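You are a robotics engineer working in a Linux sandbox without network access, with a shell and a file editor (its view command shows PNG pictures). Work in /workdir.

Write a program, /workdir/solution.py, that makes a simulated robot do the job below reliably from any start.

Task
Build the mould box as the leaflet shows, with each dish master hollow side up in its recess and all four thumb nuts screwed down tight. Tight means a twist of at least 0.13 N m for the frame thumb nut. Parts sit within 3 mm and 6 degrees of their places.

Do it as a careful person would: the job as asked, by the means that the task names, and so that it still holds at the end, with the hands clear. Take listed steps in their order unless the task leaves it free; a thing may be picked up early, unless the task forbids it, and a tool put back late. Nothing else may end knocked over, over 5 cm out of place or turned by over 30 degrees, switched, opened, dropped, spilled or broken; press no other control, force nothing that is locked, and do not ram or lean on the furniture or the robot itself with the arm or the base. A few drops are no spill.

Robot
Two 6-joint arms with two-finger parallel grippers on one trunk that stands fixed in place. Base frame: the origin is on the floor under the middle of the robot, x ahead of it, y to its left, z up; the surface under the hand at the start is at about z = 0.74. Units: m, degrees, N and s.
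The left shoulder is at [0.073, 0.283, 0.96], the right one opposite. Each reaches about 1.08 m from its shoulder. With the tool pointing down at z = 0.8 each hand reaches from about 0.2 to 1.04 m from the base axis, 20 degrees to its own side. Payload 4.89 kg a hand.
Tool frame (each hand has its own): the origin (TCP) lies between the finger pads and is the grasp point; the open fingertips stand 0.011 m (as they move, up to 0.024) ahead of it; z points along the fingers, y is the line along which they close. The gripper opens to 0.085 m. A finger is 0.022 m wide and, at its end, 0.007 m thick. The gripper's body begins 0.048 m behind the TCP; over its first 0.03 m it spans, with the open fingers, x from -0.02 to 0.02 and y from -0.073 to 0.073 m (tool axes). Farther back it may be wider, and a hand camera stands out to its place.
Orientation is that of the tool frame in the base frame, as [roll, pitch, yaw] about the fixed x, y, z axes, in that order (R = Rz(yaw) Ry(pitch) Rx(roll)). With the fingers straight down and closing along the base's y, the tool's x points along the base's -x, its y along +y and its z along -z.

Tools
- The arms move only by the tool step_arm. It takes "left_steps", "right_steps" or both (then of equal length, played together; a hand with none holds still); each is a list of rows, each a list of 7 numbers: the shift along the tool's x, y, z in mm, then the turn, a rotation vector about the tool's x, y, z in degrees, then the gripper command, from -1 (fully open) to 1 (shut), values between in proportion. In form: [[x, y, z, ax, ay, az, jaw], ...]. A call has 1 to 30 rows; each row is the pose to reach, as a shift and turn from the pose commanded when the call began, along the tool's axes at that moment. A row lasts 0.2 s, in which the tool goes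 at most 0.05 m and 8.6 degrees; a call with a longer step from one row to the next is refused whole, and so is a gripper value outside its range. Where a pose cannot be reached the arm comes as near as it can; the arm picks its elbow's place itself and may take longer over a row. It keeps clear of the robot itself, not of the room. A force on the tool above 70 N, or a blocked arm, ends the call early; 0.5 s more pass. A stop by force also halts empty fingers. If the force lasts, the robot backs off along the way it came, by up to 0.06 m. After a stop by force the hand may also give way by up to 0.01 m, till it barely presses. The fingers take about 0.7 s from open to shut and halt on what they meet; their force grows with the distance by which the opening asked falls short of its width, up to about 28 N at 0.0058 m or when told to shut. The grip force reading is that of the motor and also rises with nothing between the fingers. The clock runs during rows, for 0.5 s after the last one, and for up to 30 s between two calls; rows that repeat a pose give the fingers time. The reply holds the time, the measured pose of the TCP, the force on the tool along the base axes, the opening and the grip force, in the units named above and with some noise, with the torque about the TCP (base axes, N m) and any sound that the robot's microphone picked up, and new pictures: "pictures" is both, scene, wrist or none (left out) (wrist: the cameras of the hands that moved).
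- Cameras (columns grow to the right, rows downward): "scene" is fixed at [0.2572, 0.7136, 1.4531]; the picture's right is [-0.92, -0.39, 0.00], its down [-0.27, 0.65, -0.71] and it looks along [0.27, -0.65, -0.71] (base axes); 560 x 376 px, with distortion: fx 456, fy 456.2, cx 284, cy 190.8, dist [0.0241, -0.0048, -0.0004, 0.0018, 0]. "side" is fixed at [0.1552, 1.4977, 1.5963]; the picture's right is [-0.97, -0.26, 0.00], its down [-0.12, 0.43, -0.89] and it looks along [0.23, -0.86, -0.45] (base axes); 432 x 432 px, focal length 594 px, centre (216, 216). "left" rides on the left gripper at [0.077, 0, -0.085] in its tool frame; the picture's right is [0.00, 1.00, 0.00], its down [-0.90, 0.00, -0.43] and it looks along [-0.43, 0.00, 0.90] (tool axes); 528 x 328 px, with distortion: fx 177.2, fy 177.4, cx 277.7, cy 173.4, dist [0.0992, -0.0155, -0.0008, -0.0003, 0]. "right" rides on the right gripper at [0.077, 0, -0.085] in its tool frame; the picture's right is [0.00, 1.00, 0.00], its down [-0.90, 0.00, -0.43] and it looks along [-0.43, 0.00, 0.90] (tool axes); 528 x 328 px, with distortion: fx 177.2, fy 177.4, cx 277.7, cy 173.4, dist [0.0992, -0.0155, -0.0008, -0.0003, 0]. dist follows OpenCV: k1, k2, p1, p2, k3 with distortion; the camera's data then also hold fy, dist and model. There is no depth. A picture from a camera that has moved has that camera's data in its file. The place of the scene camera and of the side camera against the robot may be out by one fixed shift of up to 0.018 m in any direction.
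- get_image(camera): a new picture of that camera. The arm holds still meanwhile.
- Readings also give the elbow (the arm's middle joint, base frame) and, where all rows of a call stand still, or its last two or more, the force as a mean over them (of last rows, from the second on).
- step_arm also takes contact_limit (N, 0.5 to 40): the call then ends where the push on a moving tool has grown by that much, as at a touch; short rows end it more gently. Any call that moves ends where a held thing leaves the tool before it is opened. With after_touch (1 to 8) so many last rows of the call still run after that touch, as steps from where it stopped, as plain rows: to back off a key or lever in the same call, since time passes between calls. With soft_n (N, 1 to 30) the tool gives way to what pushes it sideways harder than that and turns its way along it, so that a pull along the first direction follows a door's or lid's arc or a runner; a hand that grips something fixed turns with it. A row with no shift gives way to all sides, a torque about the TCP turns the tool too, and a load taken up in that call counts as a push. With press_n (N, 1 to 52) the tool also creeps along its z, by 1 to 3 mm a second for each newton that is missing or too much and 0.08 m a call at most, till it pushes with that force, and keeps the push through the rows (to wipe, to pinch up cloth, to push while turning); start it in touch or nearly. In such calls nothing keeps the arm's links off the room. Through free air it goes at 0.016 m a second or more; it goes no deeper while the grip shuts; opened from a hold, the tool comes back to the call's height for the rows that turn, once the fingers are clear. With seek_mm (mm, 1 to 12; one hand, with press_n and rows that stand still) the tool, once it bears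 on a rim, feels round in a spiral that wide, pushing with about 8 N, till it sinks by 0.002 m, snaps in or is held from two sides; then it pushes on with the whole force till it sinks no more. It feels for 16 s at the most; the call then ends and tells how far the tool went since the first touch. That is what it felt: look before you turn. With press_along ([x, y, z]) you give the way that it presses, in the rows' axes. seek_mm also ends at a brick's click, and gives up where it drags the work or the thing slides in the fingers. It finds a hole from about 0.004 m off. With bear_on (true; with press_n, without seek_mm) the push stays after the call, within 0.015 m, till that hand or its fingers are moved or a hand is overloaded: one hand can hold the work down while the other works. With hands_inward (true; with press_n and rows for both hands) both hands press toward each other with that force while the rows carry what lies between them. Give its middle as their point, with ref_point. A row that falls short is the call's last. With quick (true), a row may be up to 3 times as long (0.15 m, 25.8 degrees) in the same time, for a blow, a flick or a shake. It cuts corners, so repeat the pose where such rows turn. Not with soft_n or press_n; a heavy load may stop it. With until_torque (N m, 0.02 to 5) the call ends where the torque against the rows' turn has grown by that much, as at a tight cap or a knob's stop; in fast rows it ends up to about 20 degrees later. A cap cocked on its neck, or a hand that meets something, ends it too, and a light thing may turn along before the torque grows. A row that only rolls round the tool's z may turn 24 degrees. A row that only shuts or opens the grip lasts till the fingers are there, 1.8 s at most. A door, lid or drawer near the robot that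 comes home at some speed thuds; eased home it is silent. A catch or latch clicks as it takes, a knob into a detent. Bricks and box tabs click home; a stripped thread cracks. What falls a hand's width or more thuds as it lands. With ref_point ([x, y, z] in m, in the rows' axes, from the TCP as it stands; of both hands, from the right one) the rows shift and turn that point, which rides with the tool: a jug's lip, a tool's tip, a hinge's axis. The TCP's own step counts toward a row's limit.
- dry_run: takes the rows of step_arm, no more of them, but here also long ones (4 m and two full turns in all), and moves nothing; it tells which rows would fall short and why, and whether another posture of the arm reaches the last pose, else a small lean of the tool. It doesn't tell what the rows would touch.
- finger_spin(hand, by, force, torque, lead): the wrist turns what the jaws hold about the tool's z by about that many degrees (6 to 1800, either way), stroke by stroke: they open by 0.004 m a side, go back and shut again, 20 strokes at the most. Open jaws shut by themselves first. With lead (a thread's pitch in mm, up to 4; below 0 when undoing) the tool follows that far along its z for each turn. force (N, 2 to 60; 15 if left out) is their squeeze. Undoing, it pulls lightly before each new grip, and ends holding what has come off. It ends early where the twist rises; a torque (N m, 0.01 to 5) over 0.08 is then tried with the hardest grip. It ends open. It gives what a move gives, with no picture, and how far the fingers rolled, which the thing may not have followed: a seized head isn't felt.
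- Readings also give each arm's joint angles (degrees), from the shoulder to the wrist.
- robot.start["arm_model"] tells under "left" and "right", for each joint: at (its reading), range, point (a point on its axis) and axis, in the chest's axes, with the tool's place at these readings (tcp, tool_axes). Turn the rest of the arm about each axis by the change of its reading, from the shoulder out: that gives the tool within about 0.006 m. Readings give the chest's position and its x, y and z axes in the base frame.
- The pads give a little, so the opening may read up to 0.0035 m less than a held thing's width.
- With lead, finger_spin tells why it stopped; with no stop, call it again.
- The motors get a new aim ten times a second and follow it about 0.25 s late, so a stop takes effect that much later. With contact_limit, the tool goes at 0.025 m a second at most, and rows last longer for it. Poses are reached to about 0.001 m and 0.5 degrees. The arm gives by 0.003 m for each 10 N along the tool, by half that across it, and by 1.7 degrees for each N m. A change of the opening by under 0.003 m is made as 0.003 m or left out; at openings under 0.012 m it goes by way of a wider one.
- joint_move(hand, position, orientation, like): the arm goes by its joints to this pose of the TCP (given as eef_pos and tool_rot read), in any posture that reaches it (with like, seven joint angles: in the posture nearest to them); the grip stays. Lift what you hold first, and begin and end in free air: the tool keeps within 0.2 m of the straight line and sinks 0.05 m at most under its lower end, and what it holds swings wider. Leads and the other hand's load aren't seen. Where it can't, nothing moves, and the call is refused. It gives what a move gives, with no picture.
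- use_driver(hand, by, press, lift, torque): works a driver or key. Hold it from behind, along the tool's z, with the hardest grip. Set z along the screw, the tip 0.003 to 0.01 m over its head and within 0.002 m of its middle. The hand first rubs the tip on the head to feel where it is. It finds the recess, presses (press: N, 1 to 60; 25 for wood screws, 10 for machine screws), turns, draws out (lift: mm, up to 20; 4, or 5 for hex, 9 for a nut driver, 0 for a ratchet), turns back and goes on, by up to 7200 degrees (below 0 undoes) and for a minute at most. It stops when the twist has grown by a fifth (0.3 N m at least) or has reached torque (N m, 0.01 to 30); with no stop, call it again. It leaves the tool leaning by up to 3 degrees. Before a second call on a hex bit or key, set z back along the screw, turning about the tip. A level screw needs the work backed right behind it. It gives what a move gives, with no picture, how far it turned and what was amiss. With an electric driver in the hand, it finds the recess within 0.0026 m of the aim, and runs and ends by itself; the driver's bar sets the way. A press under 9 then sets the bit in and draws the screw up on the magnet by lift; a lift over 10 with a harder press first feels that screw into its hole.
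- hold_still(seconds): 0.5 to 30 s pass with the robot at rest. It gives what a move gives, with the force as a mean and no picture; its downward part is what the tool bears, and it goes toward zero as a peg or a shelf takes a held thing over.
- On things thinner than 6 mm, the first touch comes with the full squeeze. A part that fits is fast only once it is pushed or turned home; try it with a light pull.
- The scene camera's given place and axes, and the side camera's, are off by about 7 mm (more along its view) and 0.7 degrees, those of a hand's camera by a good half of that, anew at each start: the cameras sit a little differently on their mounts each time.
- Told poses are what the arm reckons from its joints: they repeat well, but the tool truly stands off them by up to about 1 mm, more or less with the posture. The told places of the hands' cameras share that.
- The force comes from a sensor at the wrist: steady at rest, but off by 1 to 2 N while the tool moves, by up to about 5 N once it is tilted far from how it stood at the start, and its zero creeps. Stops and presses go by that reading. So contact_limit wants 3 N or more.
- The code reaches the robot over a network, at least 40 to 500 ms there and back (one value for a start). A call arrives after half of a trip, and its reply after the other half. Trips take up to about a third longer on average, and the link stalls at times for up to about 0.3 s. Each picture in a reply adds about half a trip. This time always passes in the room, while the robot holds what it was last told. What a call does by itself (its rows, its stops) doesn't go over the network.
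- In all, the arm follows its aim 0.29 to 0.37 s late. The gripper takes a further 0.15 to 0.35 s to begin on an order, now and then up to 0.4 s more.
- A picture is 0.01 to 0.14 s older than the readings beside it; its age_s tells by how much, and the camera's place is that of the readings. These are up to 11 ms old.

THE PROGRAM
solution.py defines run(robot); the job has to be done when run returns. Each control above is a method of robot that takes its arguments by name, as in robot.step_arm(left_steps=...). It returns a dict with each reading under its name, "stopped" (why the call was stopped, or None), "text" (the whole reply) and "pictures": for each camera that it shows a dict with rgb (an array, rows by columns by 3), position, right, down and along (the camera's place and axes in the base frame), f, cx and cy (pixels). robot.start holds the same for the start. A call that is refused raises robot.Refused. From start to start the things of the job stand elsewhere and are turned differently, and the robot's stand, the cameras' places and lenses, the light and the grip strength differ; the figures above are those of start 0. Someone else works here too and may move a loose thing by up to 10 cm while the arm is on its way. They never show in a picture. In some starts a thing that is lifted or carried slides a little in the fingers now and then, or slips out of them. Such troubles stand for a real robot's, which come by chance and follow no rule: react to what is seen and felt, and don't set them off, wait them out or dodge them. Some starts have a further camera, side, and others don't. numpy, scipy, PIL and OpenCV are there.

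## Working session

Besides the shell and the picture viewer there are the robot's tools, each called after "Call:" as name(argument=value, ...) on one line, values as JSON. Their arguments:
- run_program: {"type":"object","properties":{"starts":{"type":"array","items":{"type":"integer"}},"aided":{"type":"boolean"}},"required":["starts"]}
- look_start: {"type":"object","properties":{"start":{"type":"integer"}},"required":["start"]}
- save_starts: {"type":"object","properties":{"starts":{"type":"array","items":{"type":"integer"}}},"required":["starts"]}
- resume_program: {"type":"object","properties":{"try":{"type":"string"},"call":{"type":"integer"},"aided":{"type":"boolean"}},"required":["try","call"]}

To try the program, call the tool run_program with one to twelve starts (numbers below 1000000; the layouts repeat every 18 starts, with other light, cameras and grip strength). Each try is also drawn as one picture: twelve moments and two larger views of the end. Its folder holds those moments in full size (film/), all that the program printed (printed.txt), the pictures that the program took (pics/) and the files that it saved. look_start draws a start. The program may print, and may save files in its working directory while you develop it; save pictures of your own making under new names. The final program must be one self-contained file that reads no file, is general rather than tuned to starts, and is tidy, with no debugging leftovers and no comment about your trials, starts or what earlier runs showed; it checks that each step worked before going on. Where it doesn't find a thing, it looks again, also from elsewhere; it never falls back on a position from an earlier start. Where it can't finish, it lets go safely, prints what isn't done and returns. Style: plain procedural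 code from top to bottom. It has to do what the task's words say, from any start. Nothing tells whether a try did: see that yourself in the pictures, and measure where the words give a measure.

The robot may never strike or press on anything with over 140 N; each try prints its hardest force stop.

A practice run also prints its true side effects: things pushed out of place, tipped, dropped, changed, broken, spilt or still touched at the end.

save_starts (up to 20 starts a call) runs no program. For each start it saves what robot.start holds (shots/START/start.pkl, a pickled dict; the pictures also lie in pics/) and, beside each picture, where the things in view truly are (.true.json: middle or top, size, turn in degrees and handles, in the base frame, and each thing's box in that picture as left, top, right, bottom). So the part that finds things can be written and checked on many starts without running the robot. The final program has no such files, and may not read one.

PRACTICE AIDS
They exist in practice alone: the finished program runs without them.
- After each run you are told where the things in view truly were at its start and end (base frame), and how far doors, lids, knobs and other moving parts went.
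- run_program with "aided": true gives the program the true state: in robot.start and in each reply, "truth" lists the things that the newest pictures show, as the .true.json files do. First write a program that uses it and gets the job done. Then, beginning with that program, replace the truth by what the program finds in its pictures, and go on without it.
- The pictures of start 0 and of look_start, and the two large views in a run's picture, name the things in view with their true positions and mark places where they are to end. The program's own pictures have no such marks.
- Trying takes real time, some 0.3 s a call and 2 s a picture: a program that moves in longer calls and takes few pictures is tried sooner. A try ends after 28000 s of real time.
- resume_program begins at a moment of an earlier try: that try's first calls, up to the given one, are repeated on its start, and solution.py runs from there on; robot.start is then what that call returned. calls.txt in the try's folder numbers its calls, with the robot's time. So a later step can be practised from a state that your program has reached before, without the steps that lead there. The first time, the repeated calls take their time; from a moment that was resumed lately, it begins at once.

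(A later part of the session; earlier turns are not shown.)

```bash
cd /workdir; cat src/20_shapes.py src/60_things.py src/62_fallen.py
```

```text
# ---------------------------------------------------------------- the parts of the kit

def make_shape(edges, solids, corners, sides, colour=None, hollow=False):
    return SimpleNamespace(edges=edges, solids=solids, corners=corners, sides=sides, colour=colour, hollow=hollow)


def dish_shape(sides, inradius, colour):
    outline = polygon(sides, inradius)
    edges = np.vstack([prism_edges(polygon(sides, inradius - 0.15), -12, 12, 1.5), ring(polygon(sides, inradius - 5), 12, UP, UP, 1.5)])
    return make_shape(edges, [prism_solid(outline, -12, 12)], prism_corners(outline[::1 + sides // 24], -12, 12), sides, colour, True)


def post_shape():
    side = np.array([[12.85, -3.4], [8.1, -3.4], [8.1, 3.4], [12.85, 3.4], [12.85, 12.85]])
    outline = np.vstack([side @ spin((0, 0, turn))[:2, :2].T for turn in (0, 90, 180, 270)])
    bore = polygon(16, 3.3)
    edges = np.vstack([prism_edges(outline, -26.8, 26.8, 1.5), ring(bore, 27, UP, UP, 1.5), ring(bore, -27, -UP, -UP, 1.5)])
    bars = [oblong(8, 8)] + [oblong(4.7, 4.7, 8.15 * x, 8.15 * y) for x, y in CORNERS]
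    return make_shape(edges, [prism_solid(bar, -26.8, 26.8) for bar in bars], prism_corners(oblong(13, 13), -27, 27), 4, "blue")


def panel_shape(profile, pieces, colour=None):
    """An upright plate 6 mm thick, along its own x."""
    stand = make_pose(axes=spin((90, 0, 0)))
    edges = moved_edges(stand, prism_edges(np.array(profile, float), -3, 3, 2.0))
    solids = moved_solids(stand, [prism_solid(piece, -3, 3) for piece in pieces])
    return make_shape(edges, solids, carry(stand, prism_corners(np.array(profile, float), -3, 3)), 2, colour)


def divider_shape(tab, notch_on_top, colour):
    feet = [[(x - 10, -17), (x - 10, -23), (x + 10, -23), (x + 10, -17)] for x in (-tab, tab)]
    lower_notch = [] if notch_on_top else [(-3.7, -17), (-3.7, 3), (3.7, 3), (3.7, -17)]
    upper_notch = [(3.7, 23), (3.7, 3), (-3.7, 3), (-3.7, 23)] if notch_on_top else []
    profile = [(-80, -17)] + feet[0] + lower_notch + feet[1] + [(80, -17), (80, 23)] + upper_notch + [(-80, 23)]
    pieces = [oblong(38.2, 20, x, 3) for x in (-41.8, 41.8)] + [oblong(80, 10, 0, -7 if notch_on_top else 13)]
    return panel_shape(profile, pieces + [oblong(10, 4, x, -19) for x in (-tab, tab)], colour)


def frame_shape():
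    holes = [ring(polygon(16, 3.8, STUD * x, STUD * y), 4, UP, UP, 1.5) for x, y in CORNERS]
    edges = np.vstack([prism_edges(oblong(100, 100), -4, 4, 2.0), pit_edges(oblong(76, 76), 4, 8, 2.0)] + holes)
    rails = [oblong(100, 12, 0, 88), oblong(100, 12, 0, -88), oblong(12, 100, 88, 0), oblong(12, 100, -88, 0)]
    return make_shape(edges, [prism_solid(rail, -4, 4) for rail in rails], prism_corners(oblong(100, 100), -4, 4), 4)


def nut_shape():
    """Its edges are rounded, so only its outline and its bore show sharply."""
    outline, bore = polygon(32, 10.6), polygon(16, 3.25)
    rounded = prism_edges(outline, -4.7, 6, 1.5)
    rounded[:, 12] = 1
    corners = np.vstack([prism_corners(1.02 * outline[::2], -5, 5), prism_corners(0.9 * outline[1::4], -6, 6)])
    return make_shape(np.vstack([rounded, ring(bore, 6.2, UP, UP, 1.5)]), [prism_solid(outline, -4.7, 6)], corners, 32, "brass")


def board_shape(half_x, half_y, thickness):
    """The origin is in the middle of its top."""
    outline = oblong(half_x, half_y)
    edges, body = prism_edges(outline, -thickness, 0, 4.0), prism_solid(outline, -thickness, 0)
    return make_shape(edges, [body], prism_corners(outline, -thickness, 0), 2)


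def rack_shape():
    rack, ends = board_shape(147, 93.5, 15), np.r_[-147, np.add.outer(SLOTS, (-4, 4)).ravel(), 147]
    rack.solids = [prism_solid(oblong((b - a) / 2, 93.5, (a + b) / 2), -15, 0) for a, b in ends.reshape(-1, 2)]
    rack.edges = np.vstack([rack.edges] + [pit_edges(oblong(4, 84, x), 0, SLOT_DEPTH, 4.0) for x in SLOTS])
    return rack


def base_shape():
    """The origin is in the middle of the plate's top."""
    recesses = [polygon(48, 24.3, -40, 40), polygon(6, 23.3, 40, 40), polygon(4, 21.3, -40, -40), polygon(3, 15.3, 46.5, -42)]
    slots = [oblong(11, 4, x, 0) for x in (-50, 50)] + [oblong(4, 11, 0, y) for y in (-35, 35)]
    pockets = [oblong(14, 14, STUD * x, STUD * y) for x, y in CORNERS]
    pits = [pit_edges(pit, 0, depth, 2.0) for group, depth in ((recesses, 5), (slots, 6), (pockets, 4)) for pit in group]
    rods = [prism_edges(polygon(24, 2.9, STUD * x, STUD * y), 0, STUD_TOP, 2.0) for x, y in CORNERS]
    studs = [prism_solid(polygon(6, 2.6, STUD * x, STUD * y), 0, STUD_TOP) for x, y in CORNERS]
    plate = oblong(108, 108)
    edges = np.vstack([prism_edges(plate, -14, 0, 2.0)] + pits + [rod[rod[:, 12] > 0] for rod in rods])
    return make_shape(edges, [prism_solid(plate, -22, -6.5)] + studs, prism_corners(plate, -22, 0), 1)


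CORNERS = ((1, 1), (-1, 1), (-1, -1), (1, -1))
STUD, STUD_TOP = 85.0, 64.0
SLOTS, SLOT_DEPTH = np.arange(-130, 131, 52), 14.0
SHAPES = {
    "mat": board_shape(170, 400, 9),
    "rack": rack_shape(),
    "block": board_shape(12, 12, 12),
    "base": base_shape(),
    "round dish": dish_shape(48, 23, "red"),
    "hexagonal dish": dish_shape(6, 22, "yellow"),
    "square dish": dish_shape(4, 20, "green"),
    "triangular dish": dish_shape(3, 14, "purple"),
    "orange divider": divider_shape(50, True, "orange"),
    "teal divider": divider_shape(35, False, "teal"),
    "post": post_shape(),
    "wall": panel_shape(oblong(76.5, 25), [oblong(76.5, 25)]),
    "frame": frame_shape(),
    "nut": nut_shape(),
}


def fingertip(opening):
    """How far the fingertips stand ahead of the grasp point; they swing forward as they close."""
    return np.sqrt(57.5 ** 2 - (opening / 2 - 5.5) ** 2) - 33.2


def gripper_pieces(opening):
    """The corners of the gripper's convex pieces in its tool frame. The last three are the room that its wrist,
    its finger links and its camera sweep on the way in."""
    inner, tip = opening / 2, fingertip(opening)
    pad = [(11, inner + y, tip - z) for y in (0, 7.5) for z in (0, 38)]
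    back = [(9.5, inner + y, tip - z) for y in (7, 13.5) for z in (5.5, 40)]
    links = [(14.5, inner + y, tip - z) for y, z in ((1, 37), (13, 37), (31, 44), (34, 52))]
    links += [(20, 70, -66), (20, 70, -88), (20, 7, -88)]
    pieces = [np.array([(x * a, y * side, z) for x, y, z in piece for a in (1, -1)])
              for piece in (pad, back, links) for side in (1, -1)]
    blocks = ((oblong(18, 22), -90, -48), (polygon(8, 38), -200, -70),
              (polygon(8, 54), -330, -76), (oblong(20, 73), -250, -70), (oblong(32, 28, 68), -250, -72))
    return pieces + [prism_corners(*block) for block in blocks]


@cache
def gripper_solids(opening):
    return [solid(corners) for corners in gripper_pieces(opening)]


# ---------------------------------------------------------------- keeping track of the things on the table

SMALL_PARTS = ("round dish", "hexagonal dish", "square dish", "triangular dish", "post", "nut")
PANELS = ("orange divider", "teal divider", "wall")


def add_thing(kind, pose):
    """A thing that has been built in has a seat: its pose on the base."""
    world.things.append(SimpleNamespace(kind=kind, shape=SHAPES[kind], pose=pose, seat=None))
    return world.things[-1]


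def forget(thing):
    world.things = [other for other in world.things if other is not thing]


def lose(thing):
    forget(thing)
    world.lost_at = thing.pose[:3, 3]


def things_of(kind):
    return [thing for thing in world.things if thing.kind == kind]


def loose_parts(kind):
    return [thing for thing in things_of(kind) if thing.seat is None]


def missing(kind):
    wanted = 4 if kind in ("post", "wall", "nut") else 1
    return len(things_of(kind)) + sum(plan.kind == kind for plan in world.holding.values()) < wanted


def same_looking(kind):
    """The turns that leave a part as it was."""
    turns = [flat(yaw=yaw) for yaw in np.arange(0, 360, max(360 / SHAPES[kind].sides, 30))]
    return turns + [turn @ OVER for turn in turns if kind in ("post", "wall", "frame")]


def neighbours(place, radius, but=None):
    return [thing for thing in world.things if thing is not but
            and np.linalg.norm(thing.pose[:2, 3] - place[:2]) < radius + np.linalg.norm(thing.shape.corners[:, :2], axis=1).max()]


def screens_at(place, but=None, radius=70):
    """The solids that may hide something at this place."""
    return [planes for thing in neighbours(place, radius, but) if thing.kind != "mat"
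            for planes in moved_solids(thing.pose, thing.shape.solids, -0.5)]


def leaflet(beyond=0):
    """The solid that holds the leaflet on its stand behind the mat, or the part of it beyond some depth."""
    side = [(x + back, z) for x, z in ((215, -9), (275, 250)) for back in (beyond, 300)]
    return solid(carry(world.mat.pose, [(x, y, z) for x, z in side for y in (-330, 480)]))


def shows(view, place, others):
    pixel = project(view, place[None])
    return (in_picture(view, pixel, 12)[0] and not sample(gripper_mask(view), pixel[None])[0, 0]
            and not hidden(place[None], camera_of(view)[:3, 3], others)[0])


def clear_views(views, place, others=()):
    """The views that show a place, the nearest first."""
    shown = [view for view in views if shows(view, place, others)]
    return sorted(shown, key=lambda view: np.linalg.norm(camera_of(view)[:3, 3] - place))


def colour_share(view, thing):
    """How much of the thing's place in the picture has its colour; None where too little of it can be seen."""
    points = carry(thing.pose, 0.8 * thing.shape.edges[::3, :3])
    pixels = project(view, points)
    seen = in_picture(view, pixels) & (sample(gripper_mask(view), pixels[None])[0] == 0)
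    seen &= ~hidden(points, camera_of(view)[:3, 3], screens_at(thing.pose[:3, 3], thing))
    return sample(colour_mask(view, thing.shape.colour), pixels[None, seen]).mean() if seen.mean() > 0.5 else None


def landing(view, pixel, height):
    """The lowest place on a line of sight at which a part whose middle is that high can lie on the known things."""
    eye, low = camera_of(view)[:3, 3], at_level(view, pixel, MAT + height)[0]
    places = low + np.outer(np.arange(0, 90, 2), (eye - low) / (eye - low)[2])
    solids = screens_at(low)
    return places[np.argmin(hidden(places, eye, solids) | hidden(places, places - height * UP, solids))]


def alike(colour, other):
    return other is not None and max(COLOURS[colour][0] - COLOURS[other][1], COLOURS[other][0] - COLOURS[colour][1]) < 30


def stray_patches(view, kind):
    """The places of the patches that have this kind's colour and about its size, and that no known thing accounts for."""
    shape, eye = SHAPES[kind], camera_of(view)[:3, 3]
    known = [carry(thing.pose, thing.shape.corners) for thing in world.things
             if alike(shape.colour, thing.shape.colour) or thing.kind == "block"]
    free = (covered_by(view, known, 3) | gripper_mask(view)) == 0
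    boxes, middles = cv2.connectedComponentsWithStats(colour_mask(view, shape.colour) & free)[2:]
    size, patches = np.ptp(shape.corners, axis=0), []
    perches = carry(world.base.pose, at_height(STUD * np.array(CORNERS), STUD_TOP + 5))
    rack = solid(carry(world.rack.pose, world.rack.shape.corners))
    for area, middle in zip(boxes[1:, 4], middles[1:]):
        if area > 20:
            misses = np.linalg.norm(project(view, perches) - middle, axis=1)
            place = perches[misses.argmin()] if kind == "nut" and misses.min() < 9 else landing(view, middle, size[2] / 2 - 3)
            on_mat, distance = carry(inverse(world.mat.pose), place), np.linalg.norm(place - eye)
            share = area * (distance / view.lens[0, 0]) ** 2 * (unit(place - eye) @ camera_of(view)[:3, 2]) ** 3 / size[:2].prod()
            in_bounds = -225 < on_mat[0] < 230 and abs(on_mat[1]) < 560 and distance < 450 and clearance(place[None], [rack]) > 0
            if in_bounds and 0.3 < share < (2 if kind == "nut" else 6):
                patches.append((distance, place))
    return patches


def stands_free(shape, pose, others):
    return pose[2, 3] > TABLE and clearance(carry(pose, 0.6 * shape.corners), others) > 0


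def notice(views, but=None):
    """Drops the small parts that the views no longer show, and adds those that they newly show."""
    for thing in world.things:
        if thing.kind in SMALL_PARTS and thing.seat is None and thing is not but:
            near = [view for view in views[-1:] if np.linalg.norm(camera_of(view)[:3, 3] - thing.pose[:3, 3]) < 330]
            if any(share is not None and share < 0.25 for share in (colour_share(view, thing) for view in near)):
                forget(thing)
    for kind in SMALL_PARTS:
        tried = []
        while missing(kind) and len(tried) < 12:
            patches = sorted((patch for view in views for patch in stray_patches(view, kind)), key=lambda patch: patch[0])
            seeds = [place for _, place in patches if all(np.linalg.norm(place - old) > 5 for old in tried)]
            if not seeds:
                break
            tried.append(seeds[0])
            others = screens_at(seeds[0])
            shown = clear_views(views, seeds[0], others)[:4]
            if len(shown) > 1:
                pose, mark = find_coloured(shown, SHAPES[kind], seeds[0], others)
                if mark > 0.35 and stands_free(SHAPES[kind], pose, others):
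                    add_thing(kind, pose)


def find_panels(views):
    """The dividers and walls that stand in the slots of the rack."""
    for slot in SLOTS:
        marks = []
        for kind in PANELS:
            shape = SHAPES[kind]
            pose = world.rack.pose @ flat(slot, 0, -SLOT_DEPTH - shape.corners[:, 2].min(), 90)
            shown, others = clear_views(views, pose[:3, 3] + 20 * UP)[:4], screens_at(pose[:3, 3])
            guesses = [pose @ flat(0, shift) for shift in (-4, 0, 4)]
            pose, backing = best_fit(shown, shape, guesses, (2, 2, 0.3, 0.5, 0.5, 0.5), (3, 2, 1.5), others)
            thing = SimpleNamespace(shape=shape, pose=pose)
            share = np.mean([colour_share(view, thing) or 0 for view in shown]) if shape.colour else 0.3
            marks.append((share, backing, kind, pose))
        _, backing, kind, pose = max(marks, key=lambda mark: mark[0])
        if backing > 0.3:
            add_thing(kind, pose)


# ---------------------------------------------------------------- finding a panel or the frame wherever it has fallen

def tone_mask(view, kind):
    """Where a view has the colour of this kind; the walls are light, the frame is dark."""
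    if SHAPES[kind].colour:
        return colour_mask(view, SHAPES[kind].colour)
    brightness = view.hsv[..., 2] / np.percentile(view.hsv[..., 2], 90)
    return np.uint8((view.hsv[..., 1] < 0.25) & (brightness > 0.68 if kind == "wall" else brightness < 0.5))


def straight_edges(view):
    """The lines of sight to both ends of each long straight edge that borders on the tone."""
    plain, tone = (cv2.undistort(np.uint8(image), view.lens, view.bend) for image in (view.rgb, cv2.dilate(view.tone, np.ones((5, 5)))))
    ends = np.vstack([cv2.createLineSegmentDetector().detect(channel)[0].reshape(-1, 2, 2) for channel in cv2.split(plain)[::2]])
    borders = sample(tone, np.linspace(ends[:, 0], ends[:, 1], 9)).mean(0) > 0.6
    ends = ends[borders & (np.linalg.norm(ends[:, 0] - ends[:, 1], axis=1) > 20)]
    return np.dstack([ends, np.ones(ends.shape[:2])]) @ np.linalg.inv(view.lens).T @ camera_of(view)[:3, :3].T


def within(edges, depth):
    """Points that lie this deep in a body, behind its edges."""
    return edges[..., :3] - depth * (edges[..., 6:9] + edges[..., 9:12])


def evidence(views, edges):
    """For each set of edge rows, how well the views show edges there, and how much of the tone just within them."""
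    lined, toned, count = 0, 0, 0.1 * len(views) * edges.shape[1]
    for view in views:
        pixels, sight = project(view, edges[..., :3]), camera_of(view)[:3, 3] - edges[..., :3]
        along, field = unit(project(view, edges[..., :3] + edges[..., 3:6]) - pixels), sample(view.field, pixels)
        seen = in_picture(view, pixels) & (sample(view.gripper, pixels) == 0)
        seen &= np.maximum((sight * edges[..., 6:9]).sum(2), (sight * edges[..., 9:12]).sum(2)) >= 0
        match = field[..., 0] * (along[..., 1] ** 2 - along[..., 0] ** 2) - 2 * field[..., 1] * along.prod(2)
        lined, count = lined + (match * seen).sum(1), count + seen.sum(1)
        toned = toned + (sample(view.tone, project(view, within(edges, 3))) * seen).sum(1)
    return lined / count, toned / count


def stray_lines(views):
    """Poses whose x runs along the long straight edges in space that touch no known thing, the clearest first."""
    known = [solid(carry(thing.pose, thing.shape.corners)) for thing in world.things] + [leaflet(70)]
    lines, sights = [], [(camera_of(view)[:3, 3], straight_edges(view)) for view in views]
    for (eye, rays), (other_eye, other_rays) in permutations(sights, 2):
        planes = np.cross(other_rays[:, 0], other_rays[:, 1])
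        ends = eye + rays * ((planes @ (other_eye - eye))[:, None, None] / np.einsum("mk,nek->mne", planes, rays))[..., None]
        span, sight = ends[:, :, 1] - ends[:, :, 0], ends.mean(2) - other_eye
        between = (np.cross(other_rays[:, None, 0], sight) * np.cross(sight, other_rays[:, None, 1])).sum(2) > 0
        about = (abs(carry(inverse(world.mat.pose), ends) - (0, 0, 53)) < (250, 500, 60)).all((2, 3))
        length = np.linalg.norm(span, axis=2)
        lines += [line for line in ends[between & about & (abs(length - 125) < 95) & (abs(span[..., 2]) < 0.7 * length)]
                  if clearance(line.mean(0)[None], known) > 2.5]
    if not lines:
        return []
    lengths, poses = np.linalg.norm(np.diff(lines, axis=1)[:, 0], axis=1), []
    lined = evidence(views, np.array([edge(*line, 0 * UP, 0 * UP, length / 20) for line, length in zip(lines, lengths)]))[0]
    for a, b in np.array(lines)[np.argsort(-lined * lengths ** 0.3)[:400]]:
        if all(abs(carry(inverse(pose), (a, b))[:, 1:]).max() > 4 for pose in poses):
            along, level = unit(b - a), unit(np.cross(UP, b - a))
            poses.append(make_pose((a + b) / 2, np.column_stack([along, level, np.cross(along, level)])))
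    return poses[:24]


def find_fallen(views, kind):
    """The pose of a panel or the frame, however it lies, and a mark. Each stray line is tried as one of its top edges."""
    for view in views:
        view.tone, view.gripper = tone_mask(view, kind), gripper_mask(view)
        view.field = cv2.GaussianBlur(edge_directions(view.rgb, 0.07), (0, 0), 1.5)
    shape, guesses, found = SHAPES[kind], [], [(None, 0)]
    brink, breadth = shape.corners.max(0) * (0, 1, 1), np.ptp(shape.corners[:, 1:], axis=0).max()
    trials = np.array([flat(yaw=yaw) @ make_pose((x, 0, 0), spin((roll, 0, 0))) @ make_pose(-brink)
                       for yaw in (0, 180) for x in range(-60, 61, 6) for roll in np.arange(0, 360, 330 / breadth)])
    rows = shape.edges[::len(shape.edges) // 80]
    firm = [planes for thing in world.things if thing.kind not in SMALL_PARTS or thing.seat is not None
            for planes in moved_solids(thing.pose, thing.shape.solids, -0.5)] + [leaflet(70)]
    for line in stray_lines(views):
        poses = line @ trials
        heights = poses[:, 2, :3] @ shape.corners.T + poses[:, 2, 3:]
        poses = poses[(heights.min(1) > TABLE - 5) & (heights.max(1) < TABLE + 135)]
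        if len(poses):
            edges = np.array([moved_edges(pose, rows) for pose in poses])
            merits = np.prod(evidence(views, edges), axis=0)
            guesses += [(merits[k], poses[k]) for k in np.argsort(-merits)[:12] if clearance(within(edges[k], 3), firm) > -2][:3]
    for _, guess in sorted(guesses, key=lambda pair: -pair[0])[:15]:
        pose, backing = fit(views, shape, guess, (5, 5, 5, 8, 8, 4), (5, 3, 2, 1.5), screens_at(guess[:3, 3]))
        edges = moved_edges(pose, shape.edges)
        if clearance(within(edges, 3), firm) > -1:
            found.append((pose, backing * evidence(views, edges[None])[1][0] ** 0.5))
            note("fallen", pose, backing, *evidence(views, edges[None]))
    return max(found, key=lambda pair: pair[1])
```

```bash
cd /workdir; ls runs | tail -30; for s in 59 61 62 64; do echo "=== $s"; cat runs/032_start$s/printed.txt; done; head -c 1500 runs/032_start59/notes.txt
```

```text
029_start13
029_start16
029_start2
029_start9
030_start13
030_start16
030_start2
030_start9
031_start37
031_start38
031_start40
031_start41
031_start42
031_start45
031_start47
031_start48
031_start49
031_start53
032_start54
032_start55
032_start56
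032_start57
032_start58
032_start59
032_start60
032_start61
032_start62
032_start63
032_start64
032_start65
=== 59
Trying again: the round dish is not where it was.
Trying again: the orange divider does not sit as it should.
Trying again: the orange divider does not go in.
The mould box is built.
=== 61
Trying again: the hexagonal dish has slipped out of the fingers.
Trying again: the square dish has slipped out of the fingers.
Trying again: the orange divider does not go in.
The mould box is built.
=== 62
Trying again: the round dish has slipped out of the fingers.
Trying again: the teal divider does not go in.
Trying again: the nut has slipped out of the fingers.
The mould box is built.
=== 64
Trying again: the wall does not go in.
Trying again: the wall has slipped out of the fingers.
Trying again: the grip missed the nut.
Trying again: the nut has slipped out of the fingers.
Trying again: the nut has slipped out of the fingers.
The mould box is built.
   40 #19     left hand out of reach, approached as far as the arm can row 5 (row 5: joint 3 at its end (1 is at the shoulder); short by 0.009 m and 3.0 degrees)
   89 #51 survey [-0.5 -0.3  0.  -0.1 -0.3 -0.4]
   89 #51 STEP round dish
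  128 #58   refit round dish view 25 [520.3 341.7 724.3] tilt 99 moved [ 52.   24.  -33.1] -1.13
  128 #58 TROUBLE the round dish is not where it was 
  142 #66   ABOUT 26 [468.3 317.7 757.5]
  142 #66 STEP round dish
  154 #72   refit round dish view 31 [557.9 344.9 751.6] tilt 0 moved [ 0.1  0.  -0.4] 0.89
  163 #78   gripped 32 [ 0.5 -0.   0. ] seeming [-1.1  1.2 -1.3] 0.85
  165 #79 plan round dish left cost 19 open 62 width 45.9 grip 25 heading 4 lean 0 -> heading 4 [697.2 -58.5 776.9]
  170 #81   hold 33 [-0.  0.  0.]
  170 #81     base [-0.2 -0.3  0.  -0.  -0.  -0.3] 0.75
  174 #83   hold 34 [-0.  0.  0.]
  174 #83     base [-0.3 -0.2  0.1 -0.  -0.  -0.2] 0.72
  181 #88   insert 0.66 [-0.9 -0.1  4.8] 1.84 [-1.  -0.8  4.4] w 45.9
  193 #96     base [-0.3 -0.1  0.1 -0.1 -0.2 -0.3] 0.80
  193 #96   seated 0.88 0.88 [-0.   0.1  0.1  0.6  0.1 -0. ] [-0.2 -0.4 -0.1] w 85.3
  193 #96   placed [-0.1  0.3  0.   0.   0.   0.2] 0.88 [-0.2 -0.4 -0.1] w 85.3
  193 #96 STEP hexagonal dish
  206 #103   refit hexagonal dish view 38 [ 411.  -178.2  760.9] tilt 0 moved [0.4 0.1 0. ] 0.87
  215 #109   gripped 39 [-0.4 -0.3  0. ] seeming [-0.9  1.1 -0.7] 0.76
  219 #111   inward [70.2 50.6 33.2] [-0.7  0.  -0.9] w 44.0
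  219 #111 plan hexagonal dish right 
```

```bash
cd /workdir; cat dev/log.py; cat dev/off.py; cat dev/ed.py; cat dev/final.py
```

```text
import pickle, time, traceback
np.set_printoptions(precision=1, suppress=True, linewidth=200)
LOG, OUT = [], open("notes.txt", "w")
CALLS = [0]
def say(*a): print("%5.0f #%d" % (world.now["t"], CALLS[0]), *[("%.2f" % x if isinstance(x, float) else x) for x in a], file=OUT, flush=True)
_look = look
def look(hand):
    v = _look(hand); CALLS[0] += 0; v.truth = world.now.get("truth"); v.t = world.now["t"]; v.mount = world.mount[hand]
    LOG.append(SimpleNamespace(**{**vars(v), "rgb": np.uint8(v.rgb), "hsv": None, "masks": {}})); return v
_command = command
def command(control, **a):
    r = _command(control, **a); CALLS[0] += 1
    if "fingers rolled" in r: world.rolled = getattr(world, "rolled", 0) + r["fingers rolled"]
    if r.get("stopped") and "as much as was asked" not in r["stopped"] and "twist" not in r["stopped"]: say("   stop:", str(r["stopped"])[:200])
    for k in r:
        if "sound" in k or "heard" in k or "reach" in k: say("   ", k, str(r[k])[:150])
    return r
_in_reach = in_reach
def in_reach(*a):
    CALLS[0] += 1; return _in_reach(*a)
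STATES = {}
_fetch = fetch_and_fit
def snapshot():
    STATES[CALLS[0]] = (dict(world.mount), [(t.kind, t.pose, t.seat) for t in world.things], set(world.parked), dict(world.aim), dict(world.opening))
def fetch_and_fit(kind, *a):
    snapshot(); say("STEP", kind); return _fetch(kind, *a)
def note(what, plan, *a):
    if what == "trouble": return say("TROUBLE", plan, "" if isinstance(plan, Trouble) else traceback.format_exc())
    if what == "survey": return say("survey", plan)
    if what == "fallen": return
    if what == "mottle": return say("  mottle", 100 * np.array(plan))
    if what == "about":
        LOG[-4].about = (plan, [(t.kind, t.pose, t.seat) for t in world.things]); return say("  ABOUT", len(LOG) - 4, plan)
    if what == "found": return say("  FOUND", plan, None if a[0] is None else (a[0][:3, 3], "tilt %.0f" % tilt_of(a[0])), a[1])
    if what == "refit": return say("  refit", plan.kind, "view", len(LOG) - 1, a[0][:3, 3], "tilt %.0f" % tilt_of(a[0]), "moved", (a[0] - plan.pose)[:3, 3], a[1])
    if what == "base":
        LOG[-1].base = plan; return say("    base", difference(plan, world.base.pose), a[0])
    h = plan.hand
    if what in ("plan", "relay"):
        say(what, plan.kind, h, "cost %.0f" % plan.cost, "open", plan.opening, "width %.1f grip %.0f" % (opening_of(h), world.now[h + "_gripper_force"]), "heading %.0f lean %.0f" % (heading_of(tool(h)), lean_of(tool(h))), "-> heading %.0f" % heading_of(plan.goal @ plan.grasp.pose), plan.goal[:3, 3])
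    elif what == "gripped":
        LOG[-1].gripped, LOG[-1].held, LOG[-1].kind, LOG[-1].seeming = a[0], plan.held, plan.kind, plan.seeming
        say("  gripped", len(LOG) - 1, difference(plan.held, a[0])[:3], "seeming", difference(plan.seeming, plan.held)[[0, 2, 4]], a[1])
    elif what == "hold":
        LOG[-1].gripped, LOG[-1].held, LOG[-1].kind, LOG[-1].seeming = plan.gripped, plan.held, plan.kind, plan.seeming
        say("  hold", len(LOG) - 1, difference(plan.held, plan.gripped)[:3])
    else:
        say(" ", what, *a, force_on(h), "w %.1f" % opening_of(h))
def dump(name="log.pkl"):
    pickle.dump((LOG, world.mount, [(t.kind, t.pose, t.seat) for t in world.things]), open(name, "wb")); pickle.dump(STATES, open("states.pkl", "wb"))
_run = run
_search = search
def run(robot):
    try: _run(robot)
    except Exception: say(traceback.format_exc()); raise
    finally: dump()
def search(kind):
    world.searches = getattr(world, "searches", 0) + 1
    if world.searches > 2: raise RuntimeError("too many searches")
    say("SEARCH"); return _search(kind)
import glob,sys,pickle,time,os
sys.path.insert(0,'/workdir/dev')
from geo import save,mont
exec(''.join(open(f).read() for f in sorted(glob.glob('/workdir/src/*.py'))))
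np.set_printoptions(precision=1,suppress=True,linewidth=220)
STARTS=[1,2,3,5,6,8,9,11,15,16,17]
def dataset(s,cal=True):
    V,M=pickle.load(open(f'/workdir/runs/{"006" if s==17 else "007"}_start{s}/log.pkl','rb'))
    for v in V: v.rgb=np.float32(v.rgb); v.hsv=balanced(v.rgb); v.masks={}
    world.mount=dict(M); world.doubt={h:8.0 for h in HANDS}
    if cal: world.mount,world.base=pickle.load(open(f'/workdir/tmp/cal_{s}.pkl','rb')); world.doubt={h:2.0 for h in HANDS}
    T={}
    for v in V:
        for t in v.truth: T[t['name'],tuple(np.round(t['centre'],3))]=t
    return V,list(T.values())
def overlay(view,items,scale=3,margin=12,others=(),crop=True):
    im=cv2.resize(np.uint8(view.rgb),None,fx=scale,fy=scale,interpolation=cv2.INTER_CUBIC); al=[]
    for shape,pose in items:
        idx,px,ac,alone=visible_edges(view,shape,pose,others); q=(px+.5)*scale-.5; al.append(q)
        for (u,v),a in zip(q,alone): cv2.circle(im,(int(u*16),int(v*16)),11,(255,255,255) if a else (255,0,255),-1,cv2.LINE_AA,4)
    q=np.vstack(al) if al else []
    if crop and len(q):
        a=np.maximum(q.min(0)-margin*scale,0).astype(int); b=(q.max(0)+margin*scale).astype(int); im=im[a[1]:b[1],a[0]:b[0]]
    return im
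NAME={'round dish master':'round dish','hexagonal dish master':'hexagonal dish','square dish master':'square dish','triangular dish master':'triangular dish','grooved corner post':'post','wall panel':'wall','top frame':'frame','orange divider':'orange divider','teal divider':'teal divider','mould box base':'base'}
def wake(V):
    for v in V: v.rgb=np.float32(v.rgb); v.hsv=balanced(v.rgb); v.masks={}
    return V
def truth_of(V):
    T={}
    for v in V:
        for t in v.truth or []: T[t['name'],tuple(np.round(t['centre'],3))]=t
    return list(T.values())
def note(*a): pass
def state(run,call=None):
    S=pickle.load(open(run+'/states.pkl','rb'))
    M,TH,parked,aim,op=S[call if call is not None else max(S)]
    world.mount=M; world.things=[]; world.parked=parked; world.mishaps=[]; world.snags=[]; world.holding={}; world.aim=aim; world.opening=op; world.doubt={h:2.0 for h in HANDS}
    for k,p,s in TH:
        t=add_thing(k,p); t.seat=s
        if k in('base','mat','rack'): setattr(world,k,t)
def sub(f,a,b):
    f='/workdir/src/'+f; s=open(f).read(); assert s.count(a)==1,(f,s.count(a),a); open(f,'w').write(s.replace(a,b))
def func(f,name,text):
    """replace top-level def name in file f by text"""
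    import re
    f='/workdir/src/'+f; s=open(f).read(); m=re.search(r'^(@cache\n)?def %s\(.*?(?=^\S|\Z)'%name,s.replace('\n\n\n','\n\n\n'),re.S|re.M)
    a=m.start(); body=s.index('\n',s.index('def '+name,a))+1; n=re.search(r'^\S',s[body:],re.M); b=body+n.start() if n else len(s)
    open(f,'w').write(s[:a]+(text.strip('\n')+('\n\n\n' if n else '\n') if text else '')+s[b:])
"""src/*.py without the note() lines -> solution.py, with a check for unused names"""
import glob,re,ast,collections
s=''.join(open(f).read() for f in sorted(glob.glob('/workdir/src/*.py')))
s=''.join(l for l in s.splitlines(True) if not re.match(r'\s*note\(',l))
tree=ast.parse(s); open('/workdir/solution.py','w').write(s)
loads=collections.Counter(n.id for n in ast.walk(tree) if isinstance(n,ast.Name) and isinstance(n.ctx,ast.Load))
top=set()
for n in tree.body:
    names=[n.name] if isinstance(n,(ast.FunctionDef,ast.ClassDef)) else [a.asname or a.name for a in n.names] if isinstance(n,(ast.Import,ast.ImportFrom)) else [x.id for x in ast.walk(n) if isinstance(x,ast.Name) and isinstance(x.ctx,ast.Store)] if isinstance(n,ast.Assign) else []
    top|=set(names)
    for a in names:
        if not loads[a] and a!='run': print('unused',a)
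import builtins
for f in tree.body:
    if isinstance(f,ast.FunctionDef):
        st={x.id for x in ast.walk(f) if isinstance(x,ast.Name) and isinstance(x.ctx,ast.Store)}|{x.arg for x in ast.walk(f) if isinstance(x,ast.arg)}|{x.name for x in ast.walk(f) if isinstance(x,ast.ExceptHandler)}
        ld={x.id for x in ast.walk(f) if isinstance(x,ast.Name) and isinstance(x.ctx,ast.Load)}
        for a in st-ld-{'_',None}: print('unused local',f.name,a)
        for a in ld-st-top-set(dir(builtins)): print('undefined',f.name,a)
        for a in st&top-{'x','y','yaw'}: print('shadows',f.name,a)
print(len(s.splitlines()),'lines, longest',max(map(len,s.splitlines())), 'over 150:',sum(len(l)>150 for l in s.splitlines()))
```

```bash
cd /workdir; for s in 59 61 62 64; do echo "=== $s"; n=$(grep -n "does not go in\|does not sit" runs/032_start$s/notes.txt | cut -d: -f1); for k in $n; do sed -n "$((k-16)),$((k+2))p" runs/032_start$s/notes.txt | cut -c1-170; echo ...; done; done
```

```text
=== 59
  351 #197   seated 0.85 0.85 [-0.  -0.1 -0.1 -0.9  0.1  0. ] [-0.4  0.4 -0.9] w 85.3
  351 #197   placed [ 0.3 -0.1 -0.   0.  -0.  -0.6] 0.85 [-0.4  0.4 -0.9] w 85.3
  351 #197 STEP orange divider
  365 #204   refit orange divider view 59 [ 443.5 -378.9  772.2] tilt 0 moved [-1.   2.4  0. ] 0.82
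  374 #209   refit orange divider view 60 [ 442.8 -380.6  772.2] tilt 0 moved [-0.6 -1.7 -0. ] 0.91
  382 #214   refit orange divider view 61 [ 443.4 -379.   772.2] tilt 0 moved [0.6 1.5 0. ] 0.82
  395 #221   gripped 62 [-1.1 -0.5 -0. ] seeming [ 0.1 -2.3  0.7] 0.72
  397 #222 plan orange divider right cost 76 open 22 width 5.9 grip 23 heading -89 lean 0 -> heading -85 [ 660.5 -101.3  787. ]
  402 #224   hold 63 [-0.5 -0.2 -0. ]
  402 #224     base [-0.6 -0.4  0.   0.  -0.   0.1] 0.78
  404 #226   hold 64 [-0.  -0.2 -0. ]
  404 #226     base [-0.7 -0.7  0.2  0.   0.   0.1] 0.74
  412 #231   insert -0.63 [-0.8 -0.8  4.8] -28.22 [-1.  -0.6  4.1] w 5.9
  425 #239     base [-0.1 -0.1  0.2  0.   0.2  0.1] 0.78
  425 #239   seated 0.72 0.86 [-0.8  0.4  4.2 -0.5 -0.6 -0.1] [-0.4 -0.5 -0.6] w 84.9
  425 #239   placed [-0.2 -0.5  4.3  0.5 -0.6  0. ] 0.86 [-0.4 -0.5 -0.6] w 84.9
  425 #239 TROUBLE the orange divider does not sit as it should 
  425 #239 STEP orange divider
  433 #245   refit orange divider view 68 [ 659.8 -101.8  791.4] tilt 1 moved [-0.1 -0.5 -0. ] 0.78
...
  446 #254   hold 70 [0.1 0.  0. ]
  446 #254     base [-0.  -0.2  0.   0.  -0.   0.1] 0.77
  448 #256   hold 71 [ 0.1  0.1 -0. ]
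  448 #256     base [ 0.  -0.6  0.1  0.  -0.   0.1] 0.76
  455 #261   insert 4.16 [-0.4  0.5  6.6] -14.34 [-1.   0.9  5.4] w 5.9
  460 #265   hold 72 [-0.1  0.1  0. ]
  460 #265     base [-0.1 -0.4 -0.   0.  -0.   0.1] 0.76
  463 #267   hold 73 [-0.1  0.1 -0. ]
  463 #267     base [-0.  -0.7  0.2  0.  -0.   0.1] 0.76
  470 #272   insert 4.15 [-0.1 -0.1  5. ] -22.37 [-0.5  0.1  3.9] w 5.9
  475 #276   hold 74 [-0.1  0.1  0. ]
  475 #276     base [-0.3 -0.4 -0.   0.  -0.   0. ] 0.76
  478 #278   hold 75 [-0.1  0.1  0. ]
  478 #278     base [ 0.  -0.6  0.1  0.  -0.   0. ] 0.77
  484 #283   insert 5.73 [-1.2  0.1 -1. ] 142.18 [-2.5  0.7 -0.7] w 5.9
  489 #287   insert 3.83 [ 0.3 -0.6  3.7] 28.76 [-1.  0.  4.] w 5.9
  492 #289 TROUBLE the orange divider does not go in 
  501 #293   hold 76 [-0.2  0.1  0. ]
  514 #301   refit orange divider view 78 [460.2 -35.6 771.5] tilt 0 moved [ 0.1 -0.2  0. ] 0.91
...
=== 61
  427 #281   insert 6.98 [-1.4 -0.4  4.4] 43.47 [ 0.5 -1.1  5.3] w 6.1
  432 #285   insert 6.98 [-1.6 -0.7  4.1] 31.75 [ 0.3 -1.4  5. ] w 6.1
  436 #289   insert 6.98 [-0.4 -0.7  4. ] 33.77 [ 1.5 -1.4  4.9] w 6.1
  441 #293   hold 73 [0.5 0.2 0. ]
  441 #293     base [-0.3  0.1  0.1 -0.   0.  -0.1] 0.76
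  443 #295   hold 74 [0.5 0.2 0. ]
  443 #295     base [-0.2  0.3  0.1  0.   0.  -0.1] 0.76
  449 #300   insert 7.04 [ 0.4 -1.5  5.5] 21.47 [-1.1 -1.1  6. ] w 6.1
  453 #304   insert 7.04 [ 0.1 -1.6  5.3] 14.86 [-1.4 -1.2  5.8] w 6.1
  458 #308   insert 6.84 [ 0.8 -1.4  5. ] 31.72 [-0.7 -1.   5.5] w 6.1
  462 #312   insert 6.84 [ 0.  -1.6  5.2] 20.29 [-1.5 -1.2  5.7] w 6.1
  466 #316   insert 6.84 [1.4 1.7 4.9] 20.68 [-0.1  2.1  5.4] w 6.1
  471 #320   insert 6.84 [ 0.4 -1.8  5. ] 10.70 [-1.1 -1.4  5.5] w 6.1
  475 #324   insert 6.94 [-0.7 -1.2  4.7] -41.92 [-2.2 -0.8  5.2] w 6.1
  479 #328   insert 6.94 [1.1 1.1 4. ] 0.86 [-0.4  1.5  4.5] w 6.1
  484 #332   insert 6.94 [-0.3  1.7  4.5] -5.59 [-1.8  2.1  5. ] w 6.1
  486 #334 TROUBLE the orange divider does not go in 
  491 #337   hold 75 [0.4 0.2 0. ]
  504 #345   refit orange divider view 77 [373.7 184.3 771.5] tilt 0 moved [-0.1  0.1  0. ] 0.92
...
=== 62
  356 #216     base [ 0.3 -0.1 -0.   0.   0.   0. ] 0.75
  358 #218   hold 63 [-0.1  0.1 -0. ]
  358 #218     base [ 0.3  0.1 -0.   0.   0.   0. ] 0.73
  364 #223   insert 0.34 [-0.8 -0.4  5. ] 21.07 [-0.8  0.2  4.9] w 6.1
  375 #231     base [ 0.6  0.  -0.1  0.  -0.1  0. ] 0.78
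  375 #231   seated 0.89 0.90 [-0.2 -0.1  0.8  0.  -0.1  0. ] [-0.9  0.1 -0.1] w 85.1
  375 #231   placed [ 0.1  0.4  0.1  0.  -0.  -0.1] 0.89 [-0.9  0.1 -0.1] w 85.1
  375 #231 STEP teal divider
  386 #238   refit teal divider view 67 [ 530.9 -304.8  772.8] tilt 0 moved [-0.5 -0.5  0. ] 0.91
  393 #244   gripped 68 [ 0.1  0.1 -0. ] seeming [ 0.2 -0.7  0.1] 0.72
  395 #245 plan teal divider right cost 7 open 22 width 6.1 grip 26 heading 86 lean 1 -> heading -4 [681.4 -30.3 787.4]
  399 #247   hold 69 [-0.9  0.   0. ]
  399 #247     base [ 0.2 -0.1 -0.   0.  -0.  -0. ] 0.79
  401 #249   hold 70 [-0.8  0.   0. ]
  401 #249     base [ 0.5  0.1  0.  -0.  -0.  -0. ] 0.77
  408 #254   insert 27.43 [-0.5  0.3  4.6] -28.03 [-0.9  0.6  4.7] w 6.1
  410 #256 TROUBLE the teal divider does not go in 
  416 #259   hold 71 [-1.  0.  0.]
  427 #267   refit teal divider view 73 [499.2 -22.3 771.4] tilt 0 moved [-0.2 -5.5  0. ] 0.91
...
=== 64
  617 #410   seated 0.85 0.87 [ 0.1 -0.1 -0.6  0.3 -0.2  0.1] [-0.3  0.   0.2] w 85.3
  617 #410   placed [-0.6  0.4 -0.   0.   0.   0. ] 0.85 [-0.3  0.   0.2] w 85.3
  617 #410 STEP wall
  625 #416   refit wall view 102 [ 483.2 -295.1  774.9] tilt 1 moved [ 0.1 -0.6 -0. ] 0.89
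  631 #422   gripped 103 [-0.2 -0.1 -0. ] seeming [ 0.1 -0.5  0.7] 0.79
  632 #423 plan wall right cost 7 open 22 width 6.1 grip 40 heading 89 lean 1 -> heading -1 [518.3  74.5 795.3]
  640 #426   hold 104 [-0.4 -0.  -0. ]
  640 #426     base [ 0.7 -0.5  0.1 -0.   0.  -0. ] 0.82
  642 #428   hold 105 [-0.3 -0.  -0. ]
  642 #428     base [ 0.6 -0.3  0.1  0.   0.   0. ] 0.80
  648 #433   insert 48.83 [ 0.  -0.6  4.9] 72.25 [-0.2 -0.4  5. ] w 6.1
  654 #438   insert 44.53 [0.5 0.2 0.7] 69.73 [0.3 0.4 0.8] w 6.1
  658 #442   insert 36.83 [ 0.1 -0.2 -0.4] 41.36 [-0.1  0.  -0.3] w 6.1
  664 #446   insert 5.73 [-0.9 -0.3  2.9] -37.68 [-1.1 -0.1  3. ] w 6.1
  668 #450   insert 5.43 [-1.   0.7  3.2] -72.72 [-1.2  0.9  3.3] w 6.1
  672 #454   insert 4.43 [-0.5  0.2  4.2] -46.09 [-0.7  0.4  4.3] w 6.1
  676 #456 TROUBLE the wall does not go in 
  683 #460   hold 106 [ 0.  -0.1 -0. ]
  696 #468   refit wall view 108 [333.8 -47.1 774.1] tilt 0 moved [-0.6 -1.3 -0. ] 0.92
...
```

```bash
cd /workdir; grep -n "orange" runs/032_start65/notes.txt | head -8; n=$(grep -n "STEP orange" runs/032_start65/notes.txt | head -1 | cut -d: -f1); sed -n "$n,$((n+25))p" runs/032_start65/notes.txt | cut -c1-200; cat runs/032_start65/printed.txt | head -30; ls runs/032_start65
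```

```text
55:  322 #180 STEP orange divider
56:  333 #187   refit orange divider view 53 [ 498.4 -345.4  773.4] tilt 1 moved [-0.5  1.6 -0. ] 0.89
57:  342 #192   refit orange divider view 54 [ 498.4 -344.9  773.5] tilt 1 moved [0.  0.6 0.1] 0.85
59:  352 #201 plan orange divider right cost 18 open 22 width 5.9 grip 29 heading 91 lean 1 -> heading 90 [681.4 -61.2 788.1]
61:  354 #202 TROUBLE the orange divider has slipped out of the fingers 
64:  369 #210   FOUND orange divider (array([ 460.3, -369. ,  754.5]), 'tilt 110') 0.77
65:  369 #210 STEP orange divider
66:  369 #210 TROUBLE the orange divider cannot be gripped where it lies 
  322 #180 STEP orange divider
  333 #187   refit orange divider view 53 [ 498.4 -345.4  773.4] tilt 1 moved [-0.5  1.6 -0. ] 0.89
  342 #192   refit orange divider view 54 [ 498.4 -344.9  773.5] tilt 1 moved [0.  0.6 0.1] 0.85
  350 #200   gripped 55 [ 0.7 -0.  -0. ] seeming [ 0.3 -2.   0.6] 0.68
  352 #201 plan orange divider right cost 18 open 22 width 5.9 grip 29 heading 91 lean 1 -> heading 90 [681.4 -61.2 788.1]
  354 #202    stop: stopped in row 6 (right hand): the held thing left the tool; the commanded pose is now the measured one
  354 #202 TROUBLE the orange divider has slipped out of the fingers 
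  359 #203     heard thud
  369 #210   ABOUT 56 [ 518.  -335.9  914.3]
  369 #210   FOUND orange divider (array([ 460.3, -369. ,  754.5]), 'tilt 110') 0.77
  369 #210 STEP orange divider
  369 #210 TROUBLE the orange divider cannot be gripped where it lies 
  389 #218   ABOUT 60 [ 460.3 -369.   754.5]
  389 #218   FOUND orange divider (array([ 460.2, -368.1,  754.3]), 'tilt 110') 0.81
  389 #218 STEP orange divider
  389 #218 TROUBLE the orange divider cannot be gripped where it lies 
  408 #226   ABOUT 64 [ 460.2 -368.1  754.3]
  408 #226   FOUND orange divider (array([ 460. , -368.1,  754.6]), 'tilt 109') 0.79
  408 #226 STEP orange divider
  408 #226 TROUBLE the orange divider cannot be gripped where it lies 
  426 #234   ABOUT 68 [ 460.  -368.1  754.6]
  426 #234   FOUND orange divider (array([ 460.2, -368.1,  754.2]), 'tilt 110') 0.81
  426 #234 STEP orange divider
  426 #234 TROUBLE the orange divider cannot be gripped where it lies 
  444 #242   ABOUT 72 [ 460.2 -368.1  754.2]
  444 #242   FOUND orange divider (array([ 460.1, -368.1,  754. ]), 'tilt 110') 0.81
Trying again: the orange divider has slipped out of the fingers.
Trying again: the orange divider cannot be gripped where it lies.
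Trying again: the orange divider cannot be gripped where it lies.
Trying again: the orange divider cannot be gripped where it lies.
Trying again: the orange divider cannot be gripped where it lies.
Trying again: the orange divider cannot be gripped where it lies.
Trying again: the orange divider cannot be gripped where it lies.
Trying again: the orange divider cannot be gripped where it lies.
Trying again: the orange divider cannot be gripped where it lies.
Trying again: the orange divider cannot be gripped where it lies.
Trying again: the orange divider cannot be gripped where it lies.
Trying again: the orange divider cannot be gripped where it lies.
Trying again: the orange divider cannot be gripped where it lies.
Trying again: the orange divider cannot be gripped where it lies.
Stopped: the orange divider could not be built in. Not done: orange divider, teal divider, post, wall, frame, nut, tightening the nuts.
calls.txt
film
film.png
log.pkl
notes.txt
pics
printed.txt
solution.py
states.pkl
```

```bash
cd /workdir; grep -l "slipped" runs/*/notes.txt | grep -v "021_\|025_" | while read f; do grep -A8 -B2 "TROUBLE the \(wall\|orange divider\|teal divider\|frame\) has slipped" $f | grep "stop:\|TROUBLE\|ABOUT\|FOUND\|plan\|relay" | cut -c1-150 | sed "s|^|${f:5:12} |"; done | head -120
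```

```text
028_start35/   886 #836 plan wall left cost 11 open 22 width 3.0 grip 1 heading -90 lean 1 -> heading -4 [525.2 188.5 791.7]
028_start35/   887 #837    stop: stopped in row 1 (left hand): the held thing left the tool; the commanded pose is now the measured one
028_start35/   887 #837 TROUBLE the wall has slipped out of the fingers 
028_start35/   901 #846   ABOUT 142 [ 447.9 -193.1  849.1]
028_start35/   901 #846   FOUND wall (array([ 449.3, -213.9,  774.4]), 'tilt 2') 0.77
028_start35/   927 #860 plan wall right cost 12 open 22 width 5.9 grip 34 heading -90 lean 1 -> heading -4 [525.2 188.5 791.7]
032_start64/   821 #561    stop: stopped in row 9 (right hand): the held thing left the tool; the commanded pose is now the measured one
032_start64/   821 #561 TROUBLE the wall has slipped out of the fingers 
032_start64/   834 #569   ABOUT 126 [ 488.5 -223.3  915.2]
032_start64/   834 #569   FOUND wall (array([ 557.6, -267.8,  789.3]), 'tilt 1') 0.80
032_start64/   858 #582 plan wall right cost 16 open 22 width 6.1 grip 39 heading 90 lean 1 -> heading 89 [431.7  -9.  795.2]
032_start65/   352 #201 plan orange divider right cost 18 open 22 width 5.9 grip 29 heading 91 lean 1 -> heading 90 [681.4 -61.2 788.1]
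032_start65/   354 #202    stop: stopped in row 6 (right hand): the held thing left the tool; the commanded pose is now the measured one
032_start65/   354 #202 TROUBLE the orange divider has slipped out of the fingers 
032_start65/   369 #210   ABOUT 56 [ 518.  -335.9  914.3]
032_start65/   369 #210   FOUND orange divider (array([ 460.3, -369. ,  754.5]), 'tilt 110') 0.77
032_start65/   369 #210 TROUBLE the orange divider cannot be gripped where it lies 
032_start65/   389 #218   ABOUT 60 [ 460.3 -369.   754.5]
032_start65/   389 #218   FOUND orange divider (array([ 460.2, -368.1,  754.3]), 'tilt 110') 0.81
```

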